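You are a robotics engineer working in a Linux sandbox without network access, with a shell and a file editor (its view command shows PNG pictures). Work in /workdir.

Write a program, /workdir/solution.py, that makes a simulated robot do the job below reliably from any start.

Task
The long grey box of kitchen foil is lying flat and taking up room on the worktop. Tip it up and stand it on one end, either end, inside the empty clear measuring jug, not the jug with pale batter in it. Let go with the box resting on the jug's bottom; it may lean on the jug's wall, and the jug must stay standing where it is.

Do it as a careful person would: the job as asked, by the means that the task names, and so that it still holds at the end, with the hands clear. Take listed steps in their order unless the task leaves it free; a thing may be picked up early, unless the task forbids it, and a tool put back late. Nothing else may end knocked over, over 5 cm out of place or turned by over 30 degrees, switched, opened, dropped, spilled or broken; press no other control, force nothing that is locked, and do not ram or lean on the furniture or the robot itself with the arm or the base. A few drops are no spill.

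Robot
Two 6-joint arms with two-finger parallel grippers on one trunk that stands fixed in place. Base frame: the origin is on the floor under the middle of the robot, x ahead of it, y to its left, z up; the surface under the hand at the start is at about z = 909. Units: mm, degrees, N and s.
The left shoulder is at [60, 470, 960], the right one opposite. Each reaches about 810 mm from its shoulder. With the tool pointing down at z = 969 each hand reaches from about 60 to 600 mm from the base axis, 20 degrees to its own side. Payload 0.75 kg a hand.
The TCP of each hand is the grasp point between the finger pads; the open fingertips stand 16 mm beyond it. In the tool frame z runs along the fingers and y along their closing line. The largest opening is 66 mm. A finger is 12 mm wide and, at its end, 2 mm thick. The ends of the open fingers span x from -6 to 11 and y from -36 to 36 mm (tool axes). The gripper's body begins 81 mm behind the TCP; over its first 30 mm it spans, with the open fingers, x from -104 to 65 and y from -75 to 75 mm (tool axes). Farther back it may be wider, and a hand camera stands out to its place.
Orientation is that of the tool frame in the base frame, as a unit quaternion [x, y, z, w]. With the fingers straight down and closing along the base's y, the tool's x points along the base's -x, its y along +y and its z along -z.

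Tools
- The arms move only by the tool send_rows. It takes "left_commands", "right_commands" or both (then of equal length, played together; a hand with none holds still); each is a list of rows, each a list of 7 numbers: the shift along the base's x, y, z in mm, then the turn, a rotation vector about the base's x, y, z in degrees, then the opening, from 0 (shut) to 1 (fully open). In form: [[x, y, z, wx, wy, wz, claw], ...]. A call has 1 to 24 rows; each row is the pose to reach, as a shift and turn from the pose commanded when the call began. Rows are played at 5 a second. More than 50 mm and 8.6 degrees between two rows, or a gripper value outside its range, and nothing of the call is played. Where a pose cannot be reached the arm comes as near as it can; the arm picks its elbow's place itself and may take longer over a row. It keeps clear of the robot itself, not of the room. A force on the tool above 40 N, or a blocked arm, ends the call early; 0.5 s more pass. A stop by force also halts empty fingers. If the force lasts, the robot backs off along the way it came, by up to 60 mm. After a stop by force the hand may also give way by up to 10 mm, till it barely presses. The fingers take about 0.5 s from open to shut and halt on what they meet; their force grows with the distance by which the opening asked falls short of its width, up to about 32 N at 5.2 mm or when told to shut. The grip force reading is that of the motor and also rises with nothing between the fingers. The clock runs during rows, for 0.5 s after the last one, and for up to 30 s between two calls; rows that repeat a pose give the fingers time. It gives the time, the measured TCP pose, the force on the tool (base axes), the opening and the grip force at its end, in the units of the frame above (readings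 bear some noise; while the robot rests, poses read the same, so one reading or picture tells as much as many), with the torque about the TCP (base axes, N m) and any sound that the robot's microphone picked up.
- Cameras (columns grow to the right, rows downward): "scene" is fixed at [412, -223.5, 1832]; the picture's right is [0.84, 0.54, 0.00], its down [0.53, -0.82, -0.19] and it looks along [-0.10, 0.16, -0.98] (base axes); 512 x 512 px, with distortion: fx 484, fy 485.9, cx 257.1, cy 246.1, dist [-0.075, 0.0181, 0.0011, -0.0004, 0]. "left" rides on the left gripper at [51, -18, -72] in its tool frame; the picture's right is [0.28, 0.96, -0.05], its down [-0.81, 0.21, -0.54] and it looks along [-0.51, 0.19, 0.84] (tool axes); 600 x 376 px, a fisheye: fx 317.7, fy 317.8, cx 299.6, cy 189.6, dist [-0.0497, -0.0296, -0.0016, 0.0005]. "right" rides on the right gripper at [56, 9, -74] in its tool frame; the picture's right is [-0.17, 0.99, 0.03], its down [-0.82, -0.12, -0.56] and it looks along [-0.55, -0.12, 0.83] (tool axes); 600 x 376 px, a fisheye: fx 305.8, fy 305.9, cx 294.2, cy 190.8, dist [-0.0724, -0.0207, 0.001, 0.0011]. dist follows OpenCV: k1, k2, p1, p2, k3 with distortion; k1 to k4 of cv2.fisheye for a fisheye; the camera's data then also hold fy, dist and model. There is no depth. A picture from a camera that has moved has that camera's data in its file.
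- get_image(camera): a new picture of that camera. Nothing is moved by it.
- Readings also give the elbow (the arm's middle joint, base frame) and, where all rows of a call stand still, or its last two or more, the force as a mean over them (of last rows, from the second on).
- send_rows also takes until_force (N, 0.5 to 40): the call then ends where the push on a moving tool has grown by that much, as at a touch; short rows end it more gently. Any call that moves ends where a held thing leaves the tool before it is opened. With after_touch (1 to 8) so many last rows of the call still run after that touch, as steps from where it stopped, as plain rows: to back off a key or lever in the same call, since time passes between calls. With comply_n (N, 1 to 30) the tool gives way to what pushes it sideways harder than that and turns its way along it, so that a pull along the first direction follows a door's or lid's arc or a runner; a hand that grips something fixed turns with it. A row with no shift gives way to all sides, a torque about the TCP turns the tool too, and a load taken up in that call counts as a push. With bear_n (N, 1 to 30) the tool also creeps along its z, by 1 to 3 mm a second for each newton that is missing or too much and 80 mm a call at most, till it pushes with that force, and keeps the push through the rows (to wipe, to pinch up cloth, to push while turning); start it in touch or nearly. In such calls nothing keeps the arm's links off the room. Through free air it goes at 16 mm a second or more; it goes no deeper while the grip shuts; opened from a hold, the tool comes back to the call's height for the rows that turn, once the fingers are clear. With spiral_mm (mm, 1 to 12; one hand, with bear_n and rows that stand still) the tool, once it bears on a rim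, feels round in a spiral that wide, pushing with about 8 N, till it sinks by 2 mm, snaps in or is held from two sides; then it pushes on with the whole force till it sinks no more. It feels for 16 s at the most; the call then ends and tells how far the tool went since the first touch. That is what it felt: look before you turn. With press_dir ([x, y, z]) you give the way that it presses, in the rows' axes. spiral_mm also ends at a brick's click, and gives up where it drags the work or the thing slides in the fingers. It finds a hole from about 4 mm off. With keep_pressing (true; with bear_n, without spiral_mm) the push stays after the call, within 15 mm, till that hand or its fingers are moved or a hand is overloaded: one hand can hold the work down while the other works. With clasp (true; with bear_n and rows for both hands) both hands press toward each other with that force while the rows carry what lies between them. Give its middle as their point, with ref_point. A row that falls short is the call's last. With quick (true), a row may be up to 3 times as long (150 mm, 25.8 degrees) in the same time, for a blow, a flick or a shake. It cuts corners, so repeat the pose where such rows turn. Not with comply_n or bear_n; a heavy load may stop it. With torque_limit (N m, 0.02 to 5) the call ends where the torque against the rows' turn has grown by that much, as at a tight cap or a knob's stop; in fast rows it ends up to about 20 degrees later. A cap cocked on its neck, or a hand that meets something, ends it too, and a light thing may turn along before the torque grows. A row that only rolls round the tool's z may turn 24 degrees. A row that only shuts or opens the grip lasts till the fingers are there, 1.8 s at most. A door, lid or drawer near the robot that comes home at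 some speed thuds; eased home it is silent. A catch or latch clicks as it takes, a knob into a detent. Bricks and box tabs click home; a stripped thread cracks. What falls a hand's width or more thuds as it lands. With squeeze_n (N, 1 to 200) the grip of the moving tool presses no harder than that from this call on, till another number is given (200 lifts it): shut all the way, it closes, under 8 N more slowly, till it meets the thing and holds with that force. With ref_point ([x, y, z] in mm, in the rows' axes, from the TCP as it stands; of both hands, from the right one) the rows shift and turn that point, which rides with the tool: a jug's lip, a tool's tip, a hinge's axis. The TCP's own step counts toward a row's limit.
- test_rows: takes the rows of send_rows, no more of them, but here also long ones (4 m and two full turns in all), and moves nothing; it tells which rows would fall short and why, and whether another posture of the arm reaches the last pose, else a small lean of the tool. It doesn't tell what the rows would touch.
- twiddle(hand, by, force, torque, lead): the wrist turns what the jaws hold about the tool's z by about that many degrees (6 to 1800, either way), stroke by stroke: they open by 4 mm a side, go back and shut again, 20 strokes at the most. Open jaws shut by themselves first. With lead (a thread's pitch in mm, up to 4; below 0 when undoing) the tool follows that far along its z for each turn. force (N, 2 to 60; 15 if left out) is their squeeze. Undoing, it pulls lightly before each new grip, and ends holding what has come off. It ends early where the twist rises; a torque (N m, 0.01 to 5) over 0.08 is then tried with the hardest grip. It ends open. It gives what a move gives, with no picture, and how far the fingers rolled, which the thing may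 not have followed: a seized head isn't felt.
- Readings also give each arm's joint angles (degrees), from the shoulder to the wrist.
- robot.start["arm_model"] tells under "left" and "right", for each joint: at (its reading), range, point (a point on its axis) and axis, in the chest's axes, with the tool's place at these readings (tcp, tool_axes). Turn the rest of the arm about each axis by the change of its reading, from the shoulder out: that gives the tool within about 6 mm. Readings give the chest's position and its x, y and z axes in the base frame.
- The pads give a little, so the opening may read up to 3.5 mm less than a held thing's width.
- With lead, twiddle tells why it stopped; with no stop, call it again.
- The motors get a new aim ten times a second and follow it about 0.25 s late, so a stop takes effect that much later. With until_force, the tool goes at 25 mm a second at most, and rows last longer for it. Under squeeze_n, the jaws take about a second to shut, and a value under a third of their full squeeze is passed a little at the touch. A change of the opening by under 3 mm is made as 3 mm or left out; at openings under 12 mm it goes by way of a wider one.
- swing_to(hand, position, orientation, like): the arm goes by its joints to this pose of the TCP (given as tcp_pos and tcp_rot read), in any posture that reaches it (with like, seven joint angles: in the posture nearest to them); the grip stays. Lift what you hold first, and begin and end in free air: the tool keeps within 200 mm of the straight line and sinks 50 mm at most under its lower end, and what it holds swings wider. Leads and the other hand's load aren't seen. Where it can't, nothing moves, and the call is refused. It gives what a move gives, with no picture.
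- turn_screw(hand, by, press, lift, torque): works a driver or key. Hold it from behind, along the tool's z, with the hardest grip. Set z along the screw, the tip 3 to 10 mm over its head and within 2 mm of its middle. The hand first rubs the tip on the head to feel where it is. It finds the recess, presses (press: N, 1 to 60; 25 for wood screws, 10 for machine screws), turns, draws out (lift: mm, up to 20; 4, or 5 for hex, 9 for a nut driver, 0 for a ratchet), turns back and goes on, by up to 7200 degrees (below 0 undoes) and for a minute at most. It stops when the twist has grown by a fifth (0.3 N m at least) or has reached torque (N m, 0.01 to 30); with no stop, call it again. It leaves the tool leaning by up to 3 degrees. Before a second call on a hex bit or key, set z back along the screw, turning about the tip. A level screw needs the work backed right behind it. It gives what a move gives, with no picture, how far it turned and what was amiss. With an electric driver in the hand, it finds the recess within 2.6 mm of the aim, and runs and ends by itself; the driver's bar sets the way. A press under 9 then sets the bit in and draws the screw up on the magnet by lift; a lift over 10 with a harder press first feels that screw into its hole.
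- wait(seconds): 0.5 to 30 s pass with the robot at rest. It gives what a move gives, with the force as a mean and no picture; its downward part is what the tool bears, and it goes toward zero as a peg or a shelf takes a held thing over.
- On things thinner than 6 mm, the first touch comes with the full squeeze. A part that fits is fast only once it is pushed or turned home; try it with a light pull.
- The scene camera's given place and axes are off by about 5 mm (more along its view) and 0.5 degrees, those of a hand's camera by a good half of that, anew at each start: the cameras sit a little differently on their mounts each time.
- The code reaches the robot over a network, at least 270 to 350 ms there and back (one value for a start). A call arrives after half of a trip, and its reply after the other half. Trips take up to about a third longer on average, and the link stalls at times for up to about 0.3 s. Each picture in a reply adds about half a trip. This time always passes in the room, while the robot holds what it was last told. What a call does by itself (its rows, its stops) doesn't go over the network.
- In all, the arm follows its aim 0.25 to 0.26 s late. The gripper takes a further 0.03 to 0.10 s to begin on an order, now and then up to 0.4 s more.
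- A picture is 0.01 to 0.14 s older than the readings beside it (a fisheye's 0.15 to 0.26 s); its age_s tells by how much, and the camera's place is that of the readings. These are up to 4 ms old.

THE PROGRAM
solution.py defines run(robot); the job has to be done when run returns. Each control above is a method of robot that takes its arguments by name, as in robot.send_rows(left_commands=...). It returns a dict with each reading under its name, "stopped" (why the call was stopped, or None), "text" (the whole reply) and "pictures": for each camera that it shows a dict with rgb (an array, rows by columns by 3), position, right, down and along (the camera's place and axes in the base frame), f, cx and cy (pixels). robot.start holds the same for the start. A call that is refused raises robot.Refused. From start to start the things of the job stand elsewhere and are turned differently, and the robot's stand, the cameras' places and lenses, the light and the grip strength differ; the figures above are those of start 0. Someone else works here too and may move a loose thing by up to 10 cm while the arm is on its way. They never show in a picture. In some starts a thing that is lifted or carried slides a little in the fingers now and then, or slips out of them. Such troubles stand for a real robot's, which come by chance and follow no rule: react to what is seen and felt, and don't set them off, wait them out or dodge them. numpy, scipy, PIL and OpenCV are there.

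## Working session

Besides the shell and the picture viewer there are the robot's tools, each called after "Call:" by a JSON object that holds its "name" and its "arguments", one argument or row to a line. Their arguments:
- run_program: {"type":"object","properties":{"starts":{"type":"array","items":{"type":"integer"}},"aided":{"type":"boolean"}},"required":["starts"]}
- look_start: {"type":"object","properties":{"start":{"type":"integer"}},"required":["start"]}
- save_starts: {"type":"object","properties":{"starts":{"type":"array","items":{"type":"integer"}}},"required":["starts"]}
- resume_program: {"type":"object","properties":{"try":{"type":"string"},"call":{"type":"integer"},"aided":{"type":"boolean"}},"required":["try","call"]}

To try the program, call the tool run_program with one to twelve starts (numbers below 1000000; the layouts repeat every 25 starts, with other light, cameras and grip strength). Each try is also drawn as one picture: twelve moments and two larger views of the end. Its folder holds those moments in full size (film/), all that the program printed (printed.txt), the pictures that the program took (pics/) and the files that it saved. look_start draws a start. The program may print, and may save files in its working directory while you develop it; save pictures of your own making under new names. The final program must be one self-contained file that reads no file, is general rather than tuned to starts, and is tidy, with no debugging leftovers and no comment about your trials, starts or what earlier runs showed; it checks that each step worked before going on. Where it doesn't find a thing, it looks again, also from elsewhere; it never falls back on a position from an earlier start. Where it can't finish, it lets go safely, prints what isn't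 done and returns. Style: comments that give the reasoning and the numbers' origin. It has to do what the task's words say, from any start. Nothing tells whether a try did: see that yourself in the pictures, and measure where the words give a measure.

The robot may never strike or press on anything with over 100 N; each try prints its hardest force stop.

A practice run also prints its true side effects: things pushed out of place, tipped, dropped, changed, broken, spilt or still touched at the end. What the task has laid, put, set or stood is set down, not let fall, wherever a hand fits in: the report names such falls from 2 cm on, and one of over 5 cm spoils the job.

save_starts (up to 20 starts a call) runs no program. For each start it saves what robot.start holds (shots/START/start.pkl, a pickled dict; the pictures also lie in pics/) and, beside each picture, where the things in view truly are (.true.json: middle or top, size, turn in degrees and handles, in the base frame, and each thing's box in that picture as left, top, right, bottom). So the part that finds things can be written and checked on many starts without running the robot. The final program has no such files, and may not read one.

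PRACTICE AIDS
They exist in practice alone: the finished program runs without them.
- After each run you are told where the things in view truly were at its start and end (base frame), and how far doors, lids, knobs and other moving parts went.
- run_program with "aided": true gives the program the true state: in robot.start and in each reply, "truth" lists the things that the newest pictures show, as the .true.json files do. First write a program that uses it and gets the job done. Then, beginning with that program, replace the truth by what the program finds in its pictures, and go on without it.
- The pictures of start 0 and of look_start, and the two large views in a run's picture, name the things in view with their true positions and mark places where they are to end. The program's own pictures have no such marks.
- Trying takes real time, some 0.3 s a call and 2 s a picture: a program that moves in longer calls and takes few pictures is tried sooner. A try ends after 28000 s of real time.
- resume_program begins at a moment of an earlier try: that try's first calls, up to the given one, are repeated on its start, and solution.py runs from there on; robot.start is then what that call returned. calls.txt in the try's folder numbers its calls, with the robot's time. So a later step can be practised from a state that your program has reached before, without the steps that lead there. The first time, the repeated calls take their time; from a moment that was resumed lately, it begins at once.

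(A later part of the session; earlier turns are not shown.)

View /workdir/runs/002_start0/film.png

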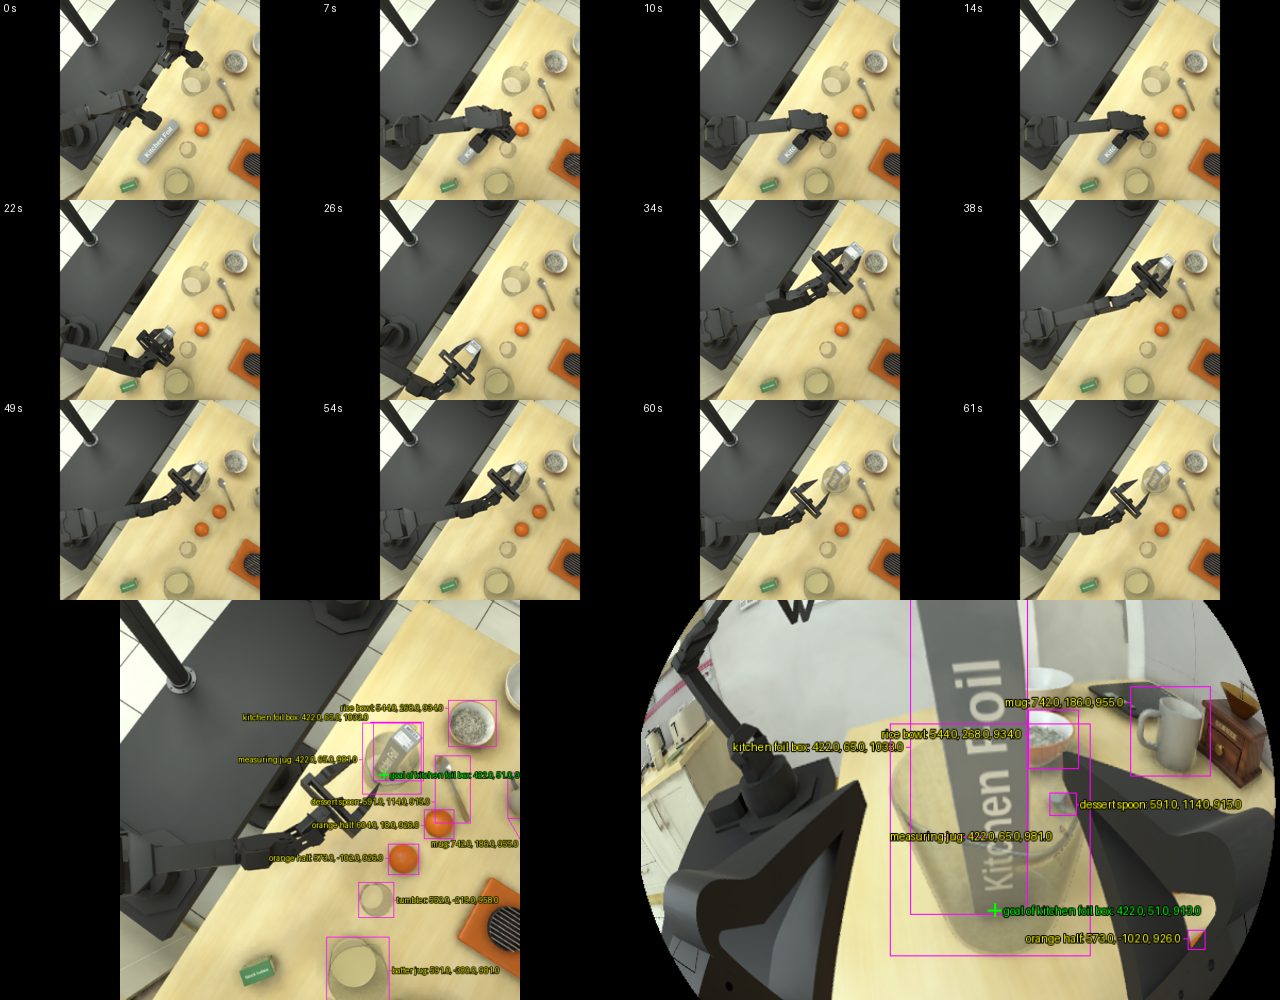

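```bash
cd /workdir/runs/002_start0; ls . film pics | head -90 | tr '\n' ' '; echo; grep -v -E '^(left_|chest|<class)' printed.txt | head -64 | cut -c1-260; head -5 calls.txt | cut -c1-200
```

```text
.: calls.txt film film.png log.pkl pics printed.txt solution.py  film: 00_0s.png 01_7s.png 02_10s.png 03_14s.png 04_22s.png 05_26s.png 06_34s.png 07_38s.png 08_49s.png 09_54s.png 10_60s.png 11_61s.png  pics: 000_left.json 000_left.png 000_right.json 000_right.png 000_scene.json 000_scene.png 004_scene.json 004_scene.png 005_right.json 005_right.png 007_scene.json 007_scene.png 008_right.json 008_right.png 011_scene.json 011_scene.png 012_right.json 012_right.png 014_scene.json 014_scene.png 015_right.json 015_right.png 017_scene.json 017_scene.png 018_right.json 018_right.png 020_scene.json 020_scene.png 021_right.json 021_right.png 023_scene.json 023_scene.png 024_right.json 024_right.png 027_scene.json 027_scene.png 028_right.json 028_right.png 030_scene.json 030_scene.png 031_right.json 031_right.png 044_scene.json 044_scene.png 045_right.json 045_right.png 047_scene.json 047_scene.png 048_right.json 048_right.png 050_scene.json 050_scene.png 051_right.json 051_right.png 
cmd [ 250.  430. 1180.] err [2.6 1.2 5.8] [-0.9 -0.2 -0.1] F [9.4, -1.7, 9.6] [0.01, -0.33, 0.09] w 65.9 0.0 j [11.2, -25.2, 0.0, 89.8, 0.2, 115.7, 11.1] None [] 2.5
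time: 2.5
right_tcp_pos: [284.5, -210.6, 1132.5]
right_tcp_rot: [0.0, 1.0, -0.002, -0.004]
right_ft_force: [-0.4, -0.6, -0.3]
right_moment: [-0.13, -0.04, -0.03]
right_grip_width: 65.9
right_finger_force: 0.0
right_joint angles: [49.0, -1.2, 0.0, 77.5, 0.3, 104.2, 49.0]
right_elbow: [95.0, -430.0, 1261.1]
left joints allow a turn about the tool's z of: [180.0, -160.0]
cmd [ 444.6 -173.4 1104. ] err [-1.7 -1.1 -1.6] [-1.2  0.   0.3] F [-21.4, -15.7, -14.9] [0.2, -0.15, 0.05] w 65.9 0.1 j [38.0, 32.7, 0.0, 33.4, -1.0, 114.7, 137.2] None [] 6.6
high {'name': 'kitchen foil box', 'centre': [429.0, -262.0, 931.0], 'size': [240.0, 45.0, 45.0], 'yaw': 80.0, 'tilt': 0, 'foot_top_z': [909.0, 954.0]}
taken
cmd [ 444.6 -173.4 1004. ] err [ -0.4  -0.6 -18.4] [-2.4  1.4  0.2] F [19.7, 15.8, 4.0] [-0.22, 0.34, 0.06] w 65.9 0.2 j [38.0, 28.2, 0.0, 63.9, -1.0, 90.4, 137.8] None [] 9.4
hover {'name': 'kitchen foil box', 'centre': [429.0, -262.0, 931.0], 'size': [240.0, 45.0, 45.0], 'yaw': 80.0, 'tilt': 0, 'foot_top_z': [909.0, 954.0]}
cmd [ 444.6 -173.4  934. ] err [-2.  -1.8 -3.1] [-1.4  0.2  0.1] F [6.6, 5.7, 4.8] [-0.24, 0.34, -0.02] w 65.9 0.0 j [38.0, 28.1, 0.0, 74.5, -1.0, 78.3, 138.1] None [] 12.6
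cmd [ 446.7 -171.5  937.1] err [-3.5 -3.  -4.1] [-1.4  0.2  0.1] F [-13.6, -9.7, -3.7] [0.27, -0.35, -0.01] w 65.9 0.0 j [38.0, 28.1, 0.0, 74.2, -1.0, 78.6, 138.1] None [] 13.9
down {'name': 'kitchen foil box', 'centre': [429.0, -262.0, 931.0], 'size': [240.0, 45.0, 45.0], 'yaw': 80.0, 'tilt': 0, 'foot_top_z': [909.0, 954.0]}
cmd [ 446.7 -171.5  937.1] err [-3.7 -3.  -3.5] [-1.5  0.1  0.2] F [-14.7, -10.8, 0.4] [0.34, -0.25, 0.0] w 44.3 15.7 j [38.0, 28.1, 0.0, 74.0, -1.0, 78.8, 138.0] None [] 17.7
time: 17.7
right_tcp_pos: [443.0, -174.5, 933.6]
right_tcp_rot: [0.765, 0.644, -0.009, 0.009]
right_ft_force: [-14.7, -10.8, 0.4]
right_mean force: [-13.3, -10.5, -2.19]
right_moment: [0.34, -0.25, 0.0]
right_grip_width: 44.3
right_finger_force: 15.7
right_joint angles: [38.0, 28.1, 0.0, 74.0, -1.0, 78.8, 138.0]
right_elbow: [213.0, -350.7, 1197.1]
right joints allow a turn about the tool's z of: [30.0, -310.0]
shut {'name': 'kitchen foil box', 'centre': [429.0, -262.0, 931.0], 'size': [240.0, 45.0, 45.0], 'yaw': 80.0, 'tilt': 0, 'foot_top_z': [909.0, 954.0]}
cmd [ 437.6 -222.8 1091.4] err [  1.4   0.1 -11.8] [-2.3  1.7 -0.2] F [16.1, 4.3, 3.9] [-0.21, 0.17, 0.16] w 43.9 14.9 j [17.7, 3.5, 0.0, 92.1, 40.6, 68.2, 108.2] None [] 21.6
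45 {'name': 'kitchen foil box', 'centre': [427.0, -283.0, 1009.0], 'size': [240.0, 45.0, 45.0], 'yaw': 81.0, 'tilt': 44, 'foot_top_z': [909.0, 1110.0]}
cmd [ 425.8 -290.  1146.2] err [ 1.  -0.3 -0.6] [-1.7  0.9 -0.6] F [3.7, 1.8, 3.2] [-0.34, 0.07, -0.28] w 43.9 14.2 j [-2.9, -1.6, 0.0, 113.1, 91.2, 82.1, 69.2] None [] 25.7
90 {'name': 'kitchen foil box', 'centre': [420.0, -280.0, 1044.0], 'size': [240.0, 45.0, 45.0], 'yaw': 61.0, 'tilt': 89, 'foot_top_z': [924.0, 1165.0]}
cmd [ 388.8  -74.7 1289. ] err [-0.9 -5.  -5.6] [-1.7  0.9 -0.4] F [-10.1, -10.6, -8.8] [0.02, 0.1, 0.45] w 43.9 14.2 j [35.7, -3.7, 0.0, 88.6, 80.9, 39.6, 100.6] None [] 29.5
before {'name': 'kitchen foil box', 'centre': [386.0, -70.0, 1187.0], 'size': [240.0, 45.0, 45.0], 'yaw': -171.0, 'tilt': 91, 'foot_top_z': [1066.0, 1308.0]}
cmd [ 422.   51. 1289.] err [  0.8  -1.2 -11. ] [-2.1  1.  -0.4] F [-14.4, -14.7, -9.4] [-0.17, 0.17, 0.44] w 43.9 14.7 j [46.5, 19.9, 0.0, 57.7, 64.3, 31.7, 118.5] None [] 32.5
cmd [ 421.2   52.2 1300. ] err [ 4.3 -0.2 -7.4] [-1.9  0.9 -0.9] F [-16.8, -16.4, -12.3] [0.32, -0.02, -0.31] w 43.9 14.1 j [46.7, 21.5, 0.0, 52.6, 59.2, 32.7, 124.6] None [] 33.9
over {'name': 'kitchen foil box', 'centre': [424.0, 62.0, 1199.0], 'size': [240.0, 45.0, 45.0], 'yaw': -160.0, 'tilt': 91, 'foot_top_z': [1078.0, 1320.0]}
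cmd [ 421.2   52.2 1220. ] err [  7.5   7.6 -29.3] [-3.3  2.  -0.3] F [16.5, 15.9, 1.5] [-0.09, -0.02, 0.42] w 43.9 14.5 j [46.8, 21.0, 0.0, 71.9, 87.6, 28.0, 91.8] None [] 37.2
half {'name': 'kitchen foil box', 'centre': [423.0, 68.0, 1096.0], 'size': [240.0, 45.0, 45.0], 'yaw': 140.0, 'tilt': 89, 'foot_top_z': [975.0, 1216.0]}
cmd [ 421.2   52.2 1160. ] err [  5.1   2.2 -13.9] [-2.4  1.1 -1. ] F [8.2, 8.4, 1.8] [-0.24, -0.03, -0.35] w 43.9 13.9 j [46.8, 20.9, 0.0, 81.4, 107.6, 28.9, 69.2] None [] 40.2
cmd [ 421.2   52.2 1155. ] err [  4.6   1.6 -11.8] [-2.2  1.  -1.1] F [5.7, 7.2, 3.1] [-0.26, -0.04, -0.4] w 43.9 14.6 j [46.8, 21.0, 0.0, 82.0, 109.0, 29.2, 67.6] None [] 41.7
cmd [ 421.2   52.2 1150. ] err [  3.6   0.9 -11.1] [-2.2  1.  -0.9] F [5.2, 7.2, 2.4] [-0.34, -0.03, -0.36] w 43.9 14.4 j [46.8, 20.9, 0.0, 82.9, 110.6, 29.5, 65.8] None [] 43.2
cmd [ 421.2   52.2 1145. ] err [ 3.5  0.2 -8.5] [-1.9  0.8 -1. ] F [4.9, 5.6, 2.8] [-0.29, -0.06, -0.37] w 43.9 14.7 j [46.8, 20.9, 0.0, 83.5, 112.1, 29.8, 64.1] None [] 44.7
cmd [ 421.2   52.2 1140. ] err [ 2.4 -0.2 -6.9] [-1.9  0.7 -1. ] F [4.1, 4.2, 3.8] [-0.3, -0.03, -0.38] w 43.9 14.4 j [46.8, 20.9, 0.0, 84.3, 113.6, 30.0, 62.4] None [] 46.1
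cmd [ 421.2   52.2 1135. ] err [ 1.9 -0.3 -3.1] [-1.6  0.5 -0.9] F [0.8, 2.4, 4.8] [-0.29, 0.0, -0.37] w 43.9 14.2 j [46.8, 20.9, 0.0, 84.7, 114.8, 30.4, 60.9] None [] 47.6
cmd [ 421.2   52.2 1130. ] err [ 1.9 -0.7 -0.4] [-1.4  0.2 -0.9] F [2.3, 2.9, 5.3] [-0.38, -0.01, -0.31] w 43.9 14.3 j [46.8, 21.1, 0.0, 85.1, 116.1, 30.8, 59.4] None [] 49.1
cmd [ 421.2   52.2 1125. ] err [ 1.4 -1.1  4.5] [-1.  -0.  -0.9] F [2.2, 4.1, 7.5] [-0.36, -0.08, -0.36] w 43.9 14.4 j [46.8, 21.1, 0.0, 85.5, 117.4, 31.3, 58.0] None [] 50.6
cmd [ 421.2   52.2 1120. ] err [ 1.  -1.3  9.6] [-0.3 -0.4 -0.9] F [6.2, 6.4, 9.9] [-0.36, -0.1, -0.36] w 43.9 14.2 j [46.8, 21.1, 0.0, 85.9, 119.0, 31.9, 56.3] None [] 52.2
cmd [ 421.2   52.2 1115. ] err [ 0.5 -1.8 14.5] [ 0.1 -0.5 -0.8] F [4.2, 6.6, 12.6] [-0.31, -0.07, -0.35] w 43.9 14.0 j [46.8, 21.1, 0.0, 86.3, 120.4, 32.4, 54.8] None [] 53.7
in {'name': 'kitchen foil box', 'centre': [416.0, 63.0, 1034.0], 'size': [240.0, 45.0, 45.0], 'yaw': -162.0, 'tilt': 92, 'foot_top_z': [913.0, 1156.0]}
cmd [ 421.2   52.2 1115. ] err [ 1.1 -1.6  1.6] [-0.9  0.4 -0.9] F [0.1, 0.1, 4.1] [0.3, 0.01, 0.28] w 65.9 0.2 j [46.8, 21.7, 0.0, 87.1, 120.4, 32.3, 54.8] None [] 56.5
open {'name': 'kitchen foil box', 'centre': [422.0, 65.0, 1033.0], 'size': [240.0, 45.0, 45.0], 'yaw': 165.0, 'tilt': 90, 'foot_top_z': [913.0, 1153.0]}
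cmd [ 395.7  -44.5 1115. ] err [  3.5   4.2 -15.9] [-2.5  1.9 -0.9] F [11.7, 11.7, -2.2] [-0.2, 0.14, -0.39] w 65.9 0.0 j [39.8, 8.9, 0.0, 108.5, 120.7, 41.1, 51.0] None [] 59.4
back {'name': 'kitchen foil box', 'centre': [422.0, 65.0, 1033.0], 'size': [240.0, 45.0, 45.0], 'yaw': -10.0, 'tilt': 90, 'foot_top_z': [913.0, 1153.0]}
1 2.5 s send_rows
2 6.6 s send_rows
3 7.0 s get_image
4 7.5 s get_image
5 9.4 s send_rows
```

```bash
cd /workdir; cat > mont.py <<'E'
import sys
from PIL import Image
out,cols,scale,*fs=sys.argv[1:];cols=int(cols);scale=float(scale)
ims=[Image.open(f).convert('RGB') for f in fs];ims=[i.resize((int(i.width*scale),int(i.height*scale)),Image.LANCZOS) for i in ims]
w=max(i.width for i in ims);h=max(i.height for i in ims)
W=Image.new('RGB',(w*cols,h*((len(ims)+cols-1)//cols)))
for k,i in enumerate(ims):W.paste(i,((k%cols)*w,(k//cols)*h))
W.save(out)
E
cd runs/002_start0/pics; python3 ../../../mont.py /workdir/pics/a.png 3 1 005_right.png 008_right.png 012_right.png 015_right.png 021_right.png 024_right.png 028_right.png 031_right.png 045_right.png
```

```text
(no output)
```

View /workdir/pics/a.png

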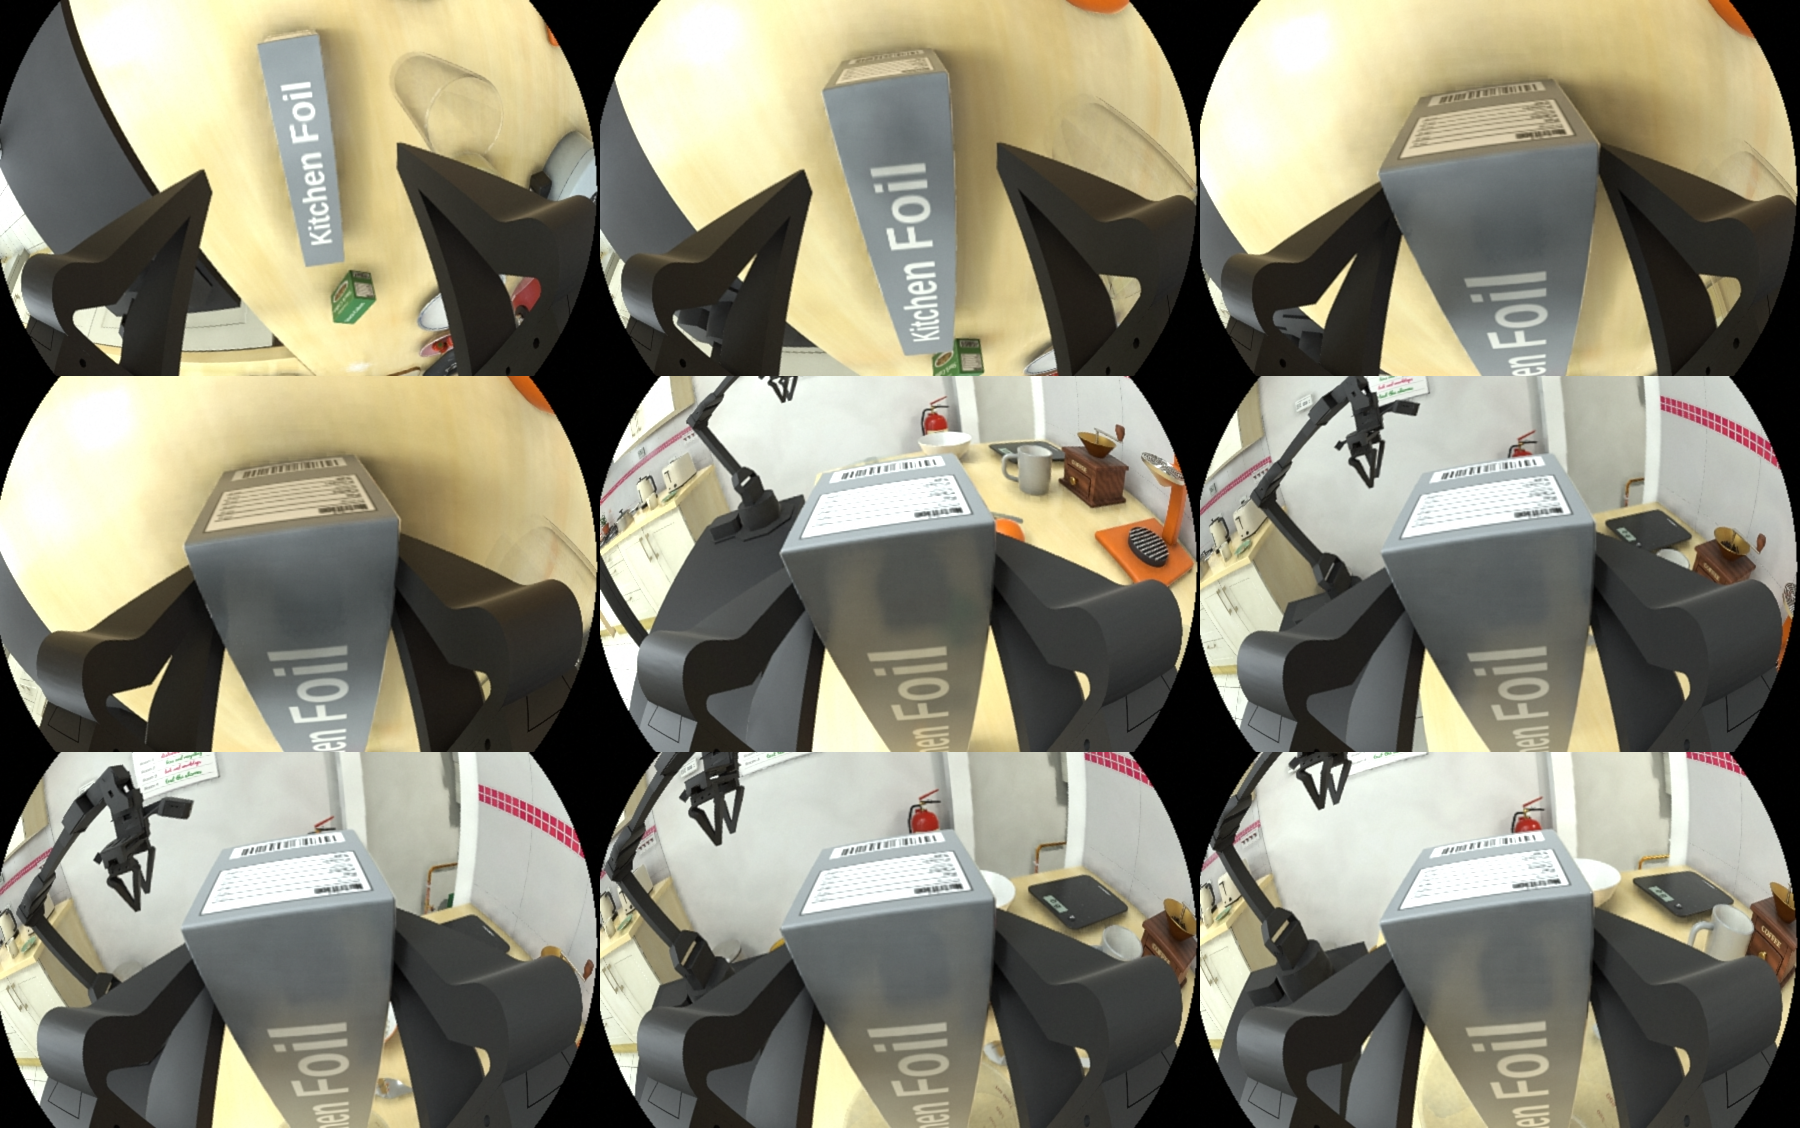

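```bash
cd /workdir; cat > kin.py <<'E'
import numpy as np
from scipy.spatial.transform import Rotation as Rot
def turn(v): return Rot.from_rotvec(v).as_matrix()
class Chain:
    def __init__(s,start,side):
        m=start['arm_model'][side]
        s.live=[i for i,a in enumerate(m['axis']) if np.any(a)]
        C=np.array(start['chest axes']).T;o=np.array(start['chest position'])
        s.at=np.array(m['at'])[s.live];s.range=np.array(m['range'])[s.live]
        s.pt=np.array(m['point'])[s.live]@C.T+o;s.ax=np.array(m['axis'])[s.live]@C.T
        s.ax/=np.linalg.norm(s.ax,axis=1)[:,None]
        s.tcp=C@m['tcp']+o;s.R=Rot.from_matrix(C@np.array(m['tool_axes']).T).as_matrix()
    def fk(s,q,jac=False):
        R=np.eye(3);t=np.zeros(3);P=[];A=[]
        for a,p,d in zip(s.ax,s.pt,np.radians(q-s.at)):
            P.append(R@p+t);A.append(R@a)
            Q=turn(a*d);t=t+R@(p-Q@p);R=R@Q
        p=R@s.tcp+t
        if jac:
            P=np.array(P);A=np.array(A)
            return p,R@s.R,np.vstack([np.cross(A,p-P).T,200*A.T])
        return p,R@s.R
    def ik(s,p,R,q):
        q=np.array(q,float)
        for _ in range(50):
            a,A,J=s.fk(q,True);e=np.r_[p-a,200*Rot.from_matrix(R@A.T).as_rotvec()]
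            if np.linalg.norm(e)<.05:break
            q+=np.degrees(np.linalg.solve(J.T@J+100*np.eye(6),J.T@e)).clip(-15,15)
        return q
E
cat > je.py <<'E'
from kin import *
import pickle,re
st=pickle.load(open('shots/0/start.pkl','rb'));C=Chain(st,'right');np.set_printoptions(precision=1,suppress=True,linewidth=200)
prev=C.at
for l in list(open('runs/002_start0/printed.txt'))[3:]:
    if l.startswith('cmd'):
        g=[np.array(x.replace(',',' ').split(),float) for x in re.findall(r'\[([^\]]+)\]',l)]
        cp,e,w,F,M,j=g;j=j[C.live];p,R=C.fk(j);cR=turn(np.radians(w)).T@R
        qc=C.ik(cp,cR,j);print('fk',p-cp-e,'dq',j-prev,'q-qc',j-qc);prev=j
E
python3 je.py; cd runs/002_start0/pics; python3 ../../../mont.py /workdir/pics/a.png 2 1.5 020_scene.png 023_scene.png 027_scene.png 050_scene.png
```

```text
fk [-0.1 -0.5 -0.2] dq [-11.   33.9 -44.1  -1.1  10.5  88.2] q-qc [ 0.4 -0.3  0.9 -1.   0.1 -0.4]
fk [ 0.1 -0.2  0.3] dq [  0.   -4.5  30.5   0.  -24.3   0.6] q-qc [ 0.4  2.   0.2 -1.   0.3  0.2]
fk [ 0.1 -0.1  0.7] dq [  0.   -0.1  10.6   0.  -12.1   0.3] q-qc [ 0.4  0.3 -0.  -1.   0.7  0.5]
fk [-0.2 -0.6  0.1] dq [ 0.   0.  -0.3  0.   0.3  0. ] q-qc [ 0.3 -0.1  1.  -1.   0.1  0.4]
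fk [ 0.2 -0.5  0.5] dq [ 0.   0.  -0.2  0.   0.2 -0.1] q-qc [ 0.4 -0.2  0.9 -1.1  0.3  0.4]
fk [-0.3  0.1 -0.4] dq [-20.3 -24.6  18.1  41.6 -10.6 -29.8] q-qc [ 0.7  1.3 -0.5 -2.3  0.4  1.9]
fk [-0.2 -0.5 -0.2] dq [-20.6  -5.1  21.   50.6  13.9 -39. ] q-qc [-0.1 -0.6 -0.4 -1.6 -1.2  1.8]
fk [-0.4 -0.2  0.1] dq [ 38.6  -2.1 -24.5 -10.3 -42.5  31.4] q-qc [-0.4 -0.9  0.9 -3.   0.3  2.8]
fk [-0.2 -0.2  0.3] dq [ 10.8  23.6 -30.9 -16.6  -7.9  17.9] q-qc [-0.  -0.4  1.2 -3.1  0.4  2.7]
fk [-0.7  0.3 -0.2] dq [ 0.2  1.6 -5.1 -5.1  1.   6.1] q-qc [ 0.   0.3 -0.4 -4.3  0.4  4. ]
fk [-0.1 -0.4 -0. ] dq [  0.1  -0.5  19.3  28.4  -4.7 -32.8] q-qc [ 0.1  2.3 -0.4 -4.3 -0.4  4. ]
fk [-0.4 -0.4  0.2] dq [  0.   -0.1   9.5  20.    0.9 -22.6] q-qc [ 0.1  0.8 -0.3 -3.2 -1.9  3. ]
fk [-0.3  0.  -0.3] dq [ 0.   0.1  0.6  1.4  0.3 -1.6] q-qc [ 0.2  0.7 -0.3 -2.7 -2.   2.6]
fk [-0.2 -0.3  0.7] dq [ 0.  -0.1  0.9  1.6  0.3 -1.8] q-qc [ 0.1  0.4 -0.2 -3.1 -1.8  3. ]
fk [-0.5 -0.2  0.9] dq [ 0.   0.   0.6  1.5  0.3 -1.7] q-qc [ 0.1  0.1 -0.1 -2.5 -1.9  2.5]
fk [ 0.4 -0.7  0.4] dq [ 0.   0.   0.8  1.5  0.2 -1.7] q-qc [ 0.1 -0.1  0.  -2.6 -1.9  2.4]
fk [ 0.3 -0.9  0.9] dq [ 0.   0.   0.4  1.2  0.4 -1.5] q-qc [ 0.  -0.3 -0.2 -2.6 -1.9  2.6]
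fk [ 0.2 -0.4  0.4] dq [ 0.   0.2  0.4  1.3  0.4 -1.5] q-qc [ 0.1 -0.4 -0.3 -2.4 -1.9  2.2]
fk [ 0.1 -0.3  0.2] dq [ 0.   0.   0.4  1.3  0.5 -1.4] q-qc [ 0.1 -0.7 -0.4 -2.2 -1.9  2.1]
fk [-0.1 -0.5  0.4] dq [ 0.   0.   0.4  1.6  0.6 -1.7] q-qc [ 0.1 -1.  -0.5 -1.3 -1.7  1.4]
fk [-0.1 -0.5  0.4] dq [ 0.   0.   0.4  1.4  0.5 -1.5] q-qc [ 0.1 -1.4 -0.7 -1.4 -1.6  1.7]
fk [-0.1 -0.5  0.1] dq [ 0.   0.6  0.8  0.  -0.1  0. ] q-qc [ 0.1 -0.7  0.1 -1.2 -1.7  1.4]
fk [ 0.1 -0.1  0.2] dq [ -7.  -12.8  21.4   0.3   8.8  -3.8] q-qc [ 0.5  1.1 -0.4 -1.2 -2.6  1.7]
```

View /workdir/pics/a.png

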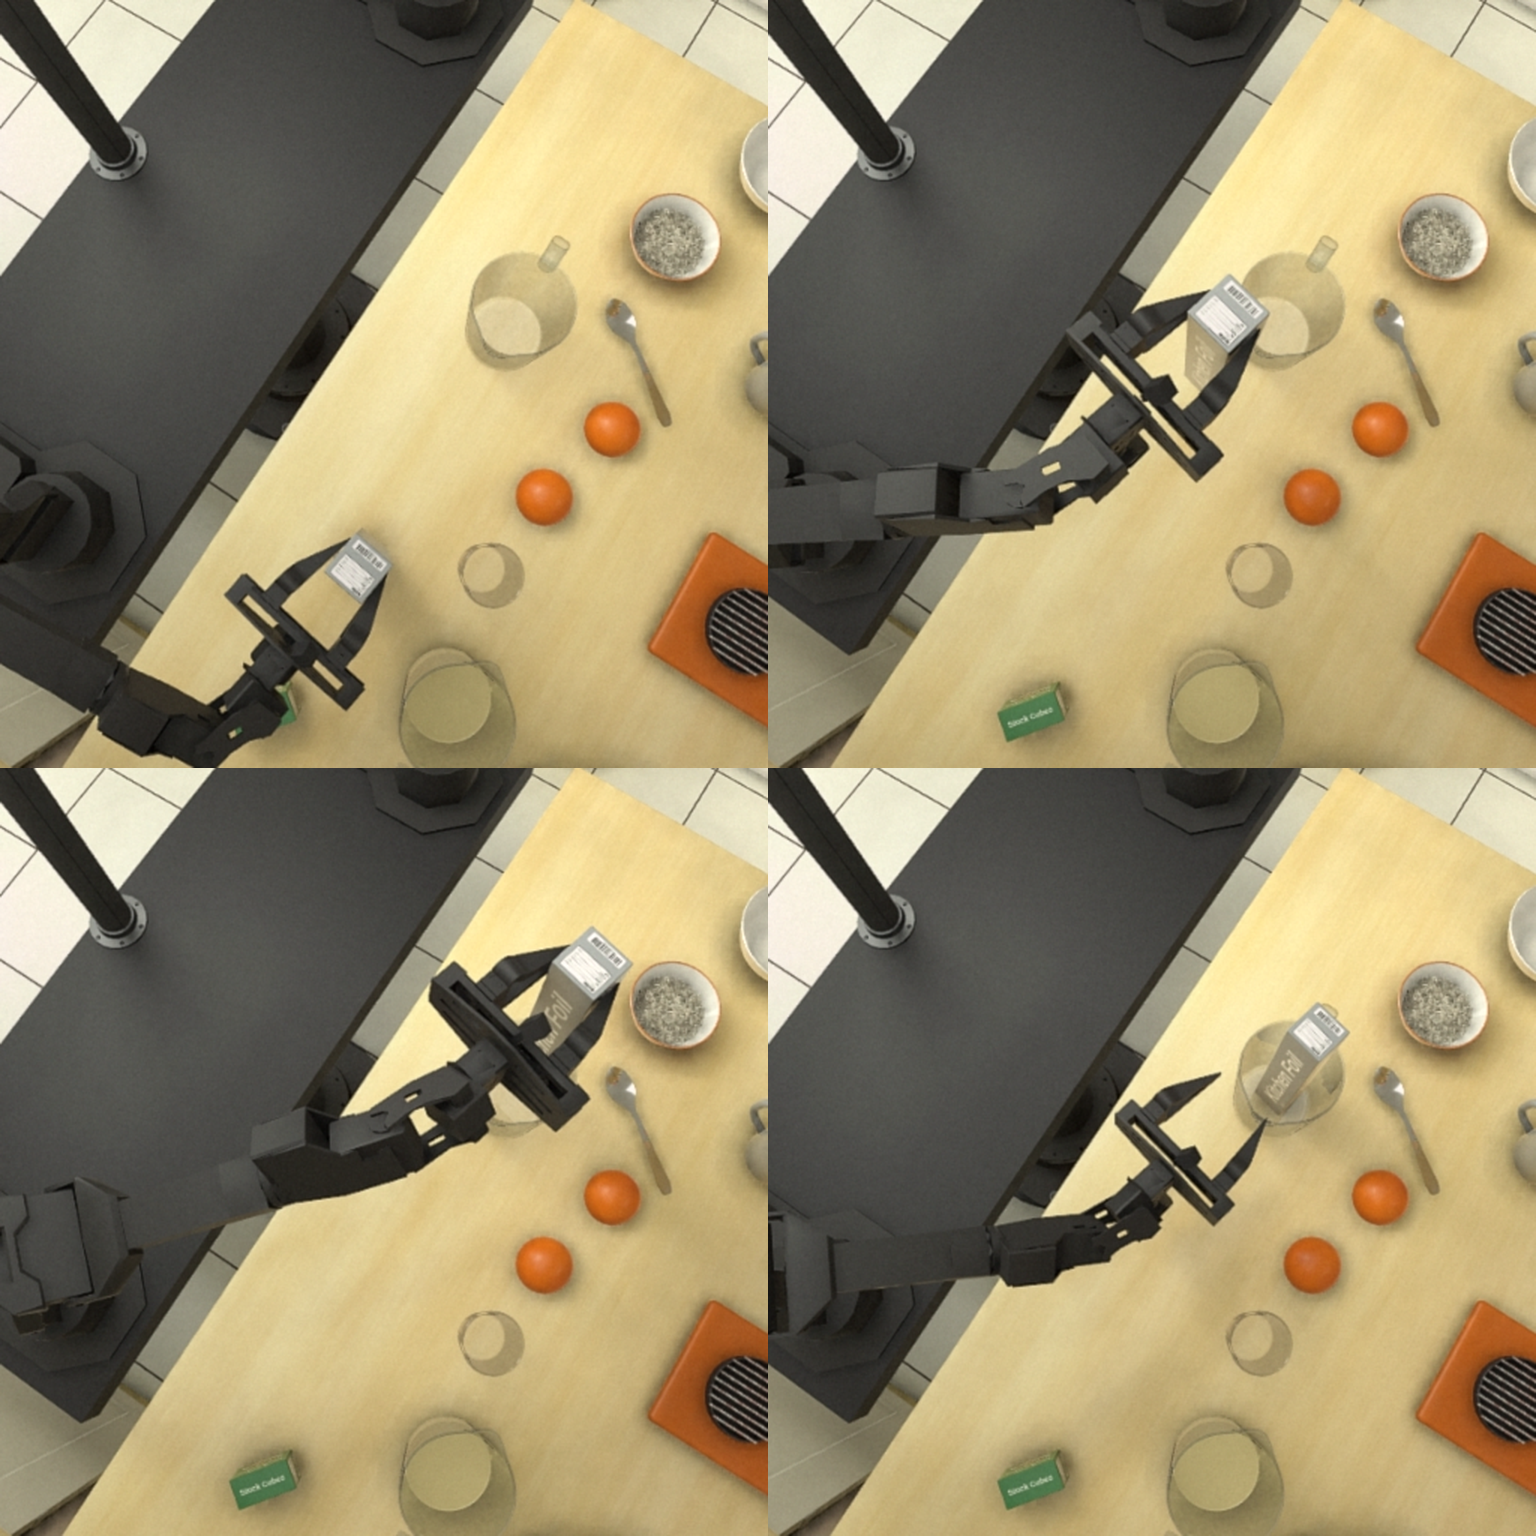

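```bash
cd /workdir; cat kin.py > solution.py; cat >> solution.py <<'E'
import pickle
np.set_printoptions(precision=1,suppress=True,linewidth=200)
def unit(v): v=np.asarray(v,float); return v/np.linalg.norm(v)
LOG=[];JL=[];Z=np.array([0,0,1.])
class Arm:
    def __init__(s,robot,side):
        s.r=robot;s.side=side;s.C=Chain(robot.start,side);s.take(robot.start);s.cp=s.p.copy();s.cR=s.R.copy();s.claw=1.0
        c=robot.start['pictures'][side];s.camR=s.R.T@np.column_stack([c['right'],c['down'],c['along']]);s.camp=s.R.T@(c['position']-s.p)
        s.cR=np.diag([-1.,1,-1])
    def take(s,rep):
        s.rep=rep;s.p=np.array(rep[s.side+'_tcp_pos']);s.R=Rot.from_quat(rep[s.side+'_tcp_rot']).as_matrix();s.q=np.array(rep[s.side+'_joint angles'])[s.C.live]
    def path(s,poses,mm=35,deg=7,hold=0,**kw):
        seq=[];p,R=s.cp,s.cR
        for q,Q in poses:
            w=Rot.from_matrix(Q@R.T).as_rotvec()
            n=max(1,int(np.ceil(max(np.linalg.norm(q-p)/mm,np.degrees(np.linalg.norm(w))/deg))))
            seq+=[(p+(q-p)*k/n,Rot.from_rotvec(w*k/n).as_matrix()@R) for k in range(1,n+1)]
            p,R=q,Q
        seq+=[seq[-1]]*hold
        while seq:
            part,seq=seq[:24],seq[24:]
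            rows=[[*map(float,q-s.cp),*map(float,Rot.from_matrix(Q@s.cR.T).as_rotvec(degrees=True)),s.claw] for q,Q in part]
            q0=s.q
            rep=s.r.send_rows(**{s.side+'_commands':rows},**kw);s.take(rep)
            s.cp,s.cR=part[-1]
            qc=s.C.ik(s.cp,s.cR,s.q)
            JL.append((s.side,q0,s.q,qc,s.cp,s.p,rep[s.side+'_ft_force'],rep[s.side+'_moment']))
            print(s.side[0],s.cp,'err',(s.p-s.cp),'dq',s.q-q0,'q-qc',s.q-qc,'F',rep[s.side+'_ft_force'],'w',rep[s.side+'_grip_width'],rep['stopped'],rep['time'])
            if 'sound' in rep['text'] or 'hear' in rep['text']: print(rep['text'])
            if rep['stopped']:
                print(rep['text']); s.cp=s.p.copy();s.cR=s.R.copy();break
        return rep
    def settle(s,p,R,n=3):
        for _ in range(n):
            e=p-s.p;w=Rot.from_matrix(R@s.R.T).as_rotvec()
            if np.linalg.norm(e)<3 and np.linalg.norm(w)<.012:break
            s.path([(s.cp+e,turn(w)@s.cR)],hold=1)
    def aim(s,eye,at):
        a=unit(at-eye);r=unit(np.cross(Z,a));Rc=np.column_stack([r,np.cross(a,r),a]);R=Rot.from_matrix(Rc@s.camR.T).as_matrix()
        return eye-R@s.camp,R
def look(robot,tag,cams=('scene','right')):
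    T=[]
    for c in cams:
        rep=robot.get_image(camera=c);LOG.append((tag,c,rep,{k:v for k,v in ARMS[0].rep.items() if k not in('pictures','truth')}));T+=rep['truth']
    b=[t for t in T if t['name']=='kitchen foil box'];j=[t for t in T if t['name']=='measuring jug' and 'top' in t]
    print('LOOK',tag,b[-1:],j[-1:])
    return (b or [None])[-1],(j or [None])[-1]
ARMS=[]
def run(robot):
    try: go(robot)
    finally: pickle.dump((LOG,JL),open('log.pkl','wb'));print(' '*3000)
def go(robot):
    A=Arm(robot,'right');L=Arm(robot,'left');ARMS[:]=[A,L]
    box,jug=look(robot,'start',('scene',))
    J=np.array(jug['top'])
    def view(az,dist=310,h=290):
        az=np.radians(az);return L.aim(J+np.array([np.cos(az)*dist,np.sin(az)*dist,h]),J+Z*205)
    L.path([(L.cp+Z*70,L.cR),view(130)],mm=45,hold=1)
    def frame(box):
        c=np.array(box['centre']);y=np.radians(box['yaw']);u=np.array([np.cos(y),np.sin(y),0])
        if u[1]<0:u=-u
        return c,u,np.column_stack([u,np.cross(-Z,u),-Z]),c+u*75+Z*3
    zt=box['foot_top_z'][0]
    c,u,R0,g=frame(box)
    A.path([(g+Z*180,R0)],hold=1);box,_=look(robot,'high',('scene','right','left'));c,u,R0,g=frame(box)
    A.path([(g+Z*90,R0)],hold=1);A.settle(g+Z*80,R0);box,_=look(robot,'hover',('right',));c,u,R0,g=frame(box)
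    A.settle(g+Z*60,R0)
    A.path([(A.cp+g-A.p,A.cR)],mm=12,hold=1);A.settle(g,R0)
    look(robot,'down',('right',))
    A.claw=0
    rep=A.path([(A.cp,A.cR)],hold=2,squeeze_n=15);look(robot,'shut',('right',))
    piv=c-u*120;piv[2]=zt
    ax=np.cross(u,Z)
    def tip(a):
        Q=Rot.from_rotvec(ax*np.radians(a)).as_matrix();return piv+Q@(g-piv)+Z*(10+a/90*25)+u*max(0,a-30)*2,Q@R0
    A.path([tip(a) for a in range(5,91,5)],hold=1);_,jug=look(robot,'90',('scene','right','left'))
    if A.rep['right_grip_width']<30:return
    J=np.array(jug['top']);S=np.array([60,-470,960.])
    az=np.arctan2(*(J-S)[1::-1])+np.radians(18)
    d=np.array([np.cos(az),np.sin(az),0]);R1=np.column_stack([Z,np.cross(d,Z),d])
    lean=np.radians(np.clip((np.linalg.norm((J-S)[:2])-670)/5,0,20))
    def pose(b,lean):
        R=turn(np.cross(d,Z)*lean)@R1;return b+R[:,0]*195,R
    h=J+Z*(141+30)
    A.path([pose(h-d*140,lean)],hold=1);A.settle(*pose(h-d*140,lean));look(robot,'before',('scene','right','left'))
    if A.rep['right_grip_width']<30:return
    A.path([(A.cp+d*140,A.cR)],hold=1);A.settle(*pose(h,lean));box,_=look(robot,'over',('scene','right','left'))
    if A.rep['right_grip_width']<30:return
    e=np.array(box['centre'])-(A.p-A.R[:,0]*75);e[2]=0;print('ERR',e);h=h-e*1.3
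    A.settle(*pose(h,lean))
    for k in range(1,10):
        A.settle(*pose(h-Z*20*k,lean*(1-k/9)),n=1)
        if k==4: look(robot,'half',('right','left'))
    A.path([(A.cp-Z*10,A.cR)],hold=1)
    look(robot,'in',('scene','right','left'))
    A.claw=1
    A.path([(A.cp,A.cR)],hold=2)
    A.path([(A.cp-d*130+Z*50,A.cR)],hold=2);look(robot,'back',('scene','right','left'))
E
```

```text
(no output)
```

Call:
{"name": "run_program", "arguments": {
  "starts": [1,2,3,4,5,6],
  "aided": true
}}

```text
start 1: the program ran to its end; ended at 72 s after 60 calls; force stops 0; side effects: none; picture: runs/003_start1/film.png
truly, at the start (base frame, mm): kitchen foil box middle [491.0, -300.0, 937.0], turned 85.0 degrees; measuring jug top [492.0, -9.0, 918.0], turned 89.0 degrees; tumbler middle [588.0, -248.0, 967.0], turned 70.0 degrees; measuring jug middle [492.0, 5.0, 987.0], turned 89.0 degrees; stock cubes box middle [477.0, -548.0, 939.0], turned 117.0 degrees; cereal bowl middle [710.0, 376.0, 946.0], turned 89.0 degrees; batter jug middle [653.0, -443.0, 987.0], turned -91.0 degrees; orange half middle [671.0, -146.0, 932.0], turned 85.0 degrees; preparation unit top drawer middle [546.0, 219.0, 766.0], slid to 0.0 (shut 0.0, open 420.0)
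truly, at the end (base frame, mm): kitchen foil box middle [488.0, -14.0, 1038.0], turned 125.0 degrees; measuring jug top [492.0, -9.0, 918.0], turned 88.0 degrees; measuring jug middle [492.0, 6.0, 987.0], turned 88.0 degrees; tumbler middle [589.0, -247.0, 967.0], turned 70.0 degrees; orange half middle [671.0, -146.0, 932.0], turned 85.0 degrees; orange half middle [663.0, -39.0, 932.0], turned 87.0 degrees; dessert spoon middle [659.0, 96.0, 920.0], turned 77.0 degrees; batter jug middle [653.0, -443.0, 987.0], turned -91.0 degrees
truly, parts that move: preparation unit top drawer slides from 0 (shut) to 420 (open) mm: 0 at the start, 0 to 0 on the way, 0 at the end; waffle iron switch slides from 0 (shut) to 2 (open) mm: -0 at the start, -0 to -0 on the way, -0 at the end

start 2: the program ran to its end; ended at 60 s after 52 calls; force stops 0; side effects: none; picture: runs/003_start2/film.png
truly, at the start (base frame, mm): kitchen foil box middle [426.0, -270.0, 936.0], turned 71.0 degrees; measuring jug top [474.0, 26.0, 918.0], turned 84.0 degrees; measuring jug middle [475.0, 41.0, 986.0], turned 84.0 degrees; orange half middle [586.0, -108.0, 931.0], turned 47.0 degrees; tumbler middle [608.0, -274.0, 962.0], turned 35.0 degrees; stock cubes box middle [406.0, -511.0, 939.0], turned 108.0 degrees; batter jug middle [594.0, -420.0, 986.0], turned -96.0 degrees; dessert spoon middle [650.0, 127.0, 920.0], turned 72.0 degrees; orange half middle [670.0, -23.0, 931.0], turned 114.0 degrees
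truly, at the end (base frame, mm): kitchen foil box middle [477.0, 32.0, 1038.0], turned 70.0 degrees; measuring jug top [474.0, 26.0, 918.0], turned 84.0 degrees; measuring jug middle [475.0, 41.0, 986.0], turned 84.0 degrees; orange half middle [586.0, -108.0, 931.0], turned 47.0 degrees; tumbler middle [608.0, -274.0, 962.0], turned 35.0 degrees; orange half middle [670.0, -23.0, 931.0], turned 114.0 degrees; dessert spoon middle [650.0, 127.0, 920.0], turned 72.0 degrees; batter jug middle [594.0, -420.0, 986.0], turned -96.0 degrees; mug middle [744.0, 36.0, 960.0], turned 173.0 degrees; stock cubes box middle [406.0, -511.0, 939.0], turned 108.0 degrees
truly, parts that move: waffle iron switch slides from 0 (shut) to 2 (open) mm: -0 at the start, -0 to -0 on the way, -0 at the end; bowl cupboard left door turns from 0 (shut) to 100 (open) degrees: 0 at the start, 0 to 0 on the way, 0 at the end; preparation unit top drawer slides from 0 (shut) to 420 (open) mm: 0 at the start, 0 to 0 on the way, 0 at the end

start 3: the program ran to its end; ended at 63 s after 54 calls; force stops 0; side effects: none; picture: runs/003_start3/film.png
truly, at the start (base frame, mm): kitchen foil box middle [443.0, -265.0, 930.0], turned 94.0 degrees; measuring jug top [426.0, 36.0, 911.0], turned 91.0 degrees; cereal bowl middle [627.0, 431.0, 939.0], turned 91.0 degrees; orange half middle [559.0, -114.0, 925.0], turned 45.0 degrees; rice bowl middle [537.0, 236.0, 933.0], turned 139.0 degrees; batter jug middle [607.0, -389.0, 980.0], turned -89.0 degrees; measuring jug middle [426.0, 51.0, 980.0], turned 91.0 degrees; stock cubes box middle [448.0, -520.0, 932.0], turned 72.0 degrees; tumbler middle [656.0, -203.0, 955.0], turned 139.0 degrees; orange half middle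 [621.0, 29.0, 925.0], turned 72.0 degrees; dessert spoon middle [618.0, 113.0, 913.0], turned 81.0 degrees
truly, at the end (base frame, mm): kitchen foil box middle [430.0, 35.0, 1031.0], turned -108.0 degrees; measuring jug top [426.0, 36.0, 911.0], turned 91.0 degrees; measuring jug middle [426.0, 51.0, 980.0], turned 91.0 degrees; orange half middle [559.0, -114.0, 925.0], turned 45.0 degrees; orange half middle [621.0, 29.0, 925.0], turned 72.0 degrees; tumbler middle [656.0, -203.0, 955.0], turned 139.0 degrees; rice bowl middle [537.0, 236.0, 933.0], turned 139.0 degrees; dessert spoon middle [618.0, 113.0, 913.0], turned 81.0 degrees; batter jug middle [607.0, -389.0, 980.0], turned -89.0 degrees
truly, parts that move: waffle iron switch slides from 0 (shut) to 2 (open) mm: -0 at the start, -0 to -0 on the way, -0 at the end; bowl cupboard left door turns from 0 (shut) to 100 (open) degrees: 0 at the start, 0 to 0 on the way, 0 at the end; preparation unit top drawer slides from 0 (shut) to 420 (open) mm: 0 at the start, 0 to 0 on the way, 0 at the end

start 4: the program ran to its end; ended at 70 s after 58 calls; force stops 0; side effects: none; picture: runs/003_start4/film.png
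truly, at the start (base frame, mm): kitchen foil box middle [460.0, -142.0, 936.0], turned 95.0 degrees; measuring jug top [444.0, 149.0, 918.0], turned 95.0 degrees; measuring jug middle [443.0, 164.0, 986.0], turned 95.0 degrees; stock cubes box middle [489.0, -393.0, 939.0], turned 99.0 degrees; orange half middle [563.0, 120.0, 931.0], turned 89.0 degrees; dessert spoon middle [603.0, 229.0, 920.0], turned 81.0 degrees; batter jug middle [654.0, -263.0, 986.0], turned -85.0 degrees; tumbler middle [651.0, -57.0, 967.0], turned 50.0 degrees; rice bowl middle [549.0, 378.0, 939.0], turned 50.0 degrees; orange half middle [643.0, 61.0, 931.0], turned 97.0 degrees
truly, at the end (base frame, mm): kitchen foil box middle [442.0, 130.0, 1038.0], turned -104.0 degrees; measuring jug top [446.0, 151.0, 918.0], turned 95.0 degrees; measuring jug middle [445.0, 165.0, 986.0], turned 95.0 degrees; orange half middle [563.0, 120.0, 931.0], turned 89.0 degrees; tumbler middle [651.0, -57.0, 967.0], turned 50.0 degrees; orange half middle [643.0, 61.0, 931.0], turned 97.0 degrees; rice bowl middle [549.0, 378.0, 939.0], turned 50.0 degrees; dessert spoon middle [603.0, 229.0, 920.0], turned 81.0 degrees; batter jug middle [654.0, -263.0, 986.0], turned -85.0 degrees; stock cubes box middle [489.0, -393.0, 939.0], turned 99.0 degrees
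truly, parts that move: waffle iron switch slides from 0 (shut) to 2 (open) mm: -0 at the start, -0 to -0 on the way, -0 at the end; bowl cupboard left door turns from 0 (shut) to 100 (open) degrees: 0 at the start, 0 to 0 on the way, 0 at the end; preparation unit top drawer slides from 0 (shut) to 420 (open) mm: 0 at the start, 0 to 0 on the way, 0 at the end

start 5: the program ran to its end; ended at 34 s after 26 calls; force stops 0; side effects: none; picture: runs/003_start5/film.png
truly, at the start (base frame, mm): kitchen foil box middle [501.0, -170.0, 933.0], turned 69.0 degrees; measuring jug top [512.0, 115.0, 915.0], turned 89.0 degrees; measuring jug middle [512.0, 129.0, 983.0], turned 89.0 degrees; tumbler middle [637.0, -139.0, 959.0], turned 141.0 degrees; stock cubes box middle [508.0, -436.0, 936.0], turned 116.0 degrees; orange half middle [636.0, 106.0, 928.0], turned 124.0 degrees; batter jug middle [670.0, -319.0, 983.0], turned -91.0 degrees; dessert spoon middle [680.0, 182.0, 917.0], turned 72.0 degrees
truly, at the end (base frame, mm): kitchen foil box middle [477.0, -182.0, 933.0], turned 72.0 degrees; measuring jug top [512.0, 115.0, 915.0], turned 89.0 degrees; measuring jug middle [512.0, 129.0, 983.0], turned 89.0 degrees; stock cubes box middle [508.0, -436.0, 936.0], turned 116.0 degrees; tumbler middle [637.0, -139.0, 959.0], turned 141.0 degrees; rice bowl middle [633.0, 367.0, 936.0], turned 102.0 degrees; batter jug middle [670.0, -319.0, 983.0], turned -91.0 degrees; dessert spoon middle [680.0, 182.0, 917.0], turned 72.0 degrees; orange half middle [636.0, 106.0, 928.0], turned 124.0 degrees
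truly, parts that move: waffle iron switch slides from 0 (shut) to 2 (open) mm: -0 at the start, -0 to -0 on the way, -0 at the end

start 6: the program ran to its end; ended at 66 s after 56 calls; force stops 0; side effects: none; picture: runs/003_start6/film.png
truly, at the start (base frame, mm): kitchen foil box middle [429.0, -238.0, 934.0], turned 73.0 degrees; measuring jug top [459.0, 73.0, 915.0], turned 85.0 degrees; measuring jug middle [460.0, 88.0, 984.0], turned 85.0 degrees; orange half middle [553.0, -43.0, 929.0], turned 39.0 degrees; stock cubes box middle [405.0, -464.0, 936.0], turned 55.0 degrees; batter jug middle [589.0, -370.0, 984.0], turned -95.0 degrees; tumbler middle [639.0, -237.0, 961.0], turned 25.0 degrees; orange half middle [604.0, 57.0, 929.0], turned 83.0 degrees; dessert spoon middle [676.0, 138.0, 917.0], turned 80.0 degrees; rice bowl middle [587.0, 306.0, 936.0], turned 59.0 degrees
truly, at the end (base frame, mm): kitchen foil box middle [454.0, 70.0, 1035.0], turned -106.0 degrees; measuring jug top [459.0, 73.0, 915.0], turned 85.0 degrees; measuring jug middle [460.0, 88.0, 984.0], turned 85.0 degrees; orange half middle [553.0, -43.0, 929.0], turned 39.0 degrees; orange half middle [604.0, 57.0, 929.0], turned 83.0 degrees; tumbler middle [640.0, -237.0, 961.0], turned 25.0 degrees; dessert spoon middle [676.0, 138.0, 917.0], turned 80.0 degrees; mug middle [714.0, 105.0, 957.0], turned 99.0 degrees; batter jug middle [589.0, -370.0, 984.0], turned -95.0 degrees; rice bowl middle [587.0, 306.0, 936.0], turned 59.0 degrees; stock cubes box middle [405.0, -464.0, 936.0], turned 55.0 degrees
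truly, parts that move: waffle iron switch slides from 0 (shut) to 2 (open) mm: -0 at the start, -0 to -0 on the way, -0 at the end; waffle iron lid turns from 0 (shut) to 102 (open) degrees: -0 at the start, -0 to -0 on the way, -0 at the end; preparation unit top drawer slides from 0 (shut) to 420 (open) mm: 0 at the start, 0 to 0 on the way, 0 at the end
```

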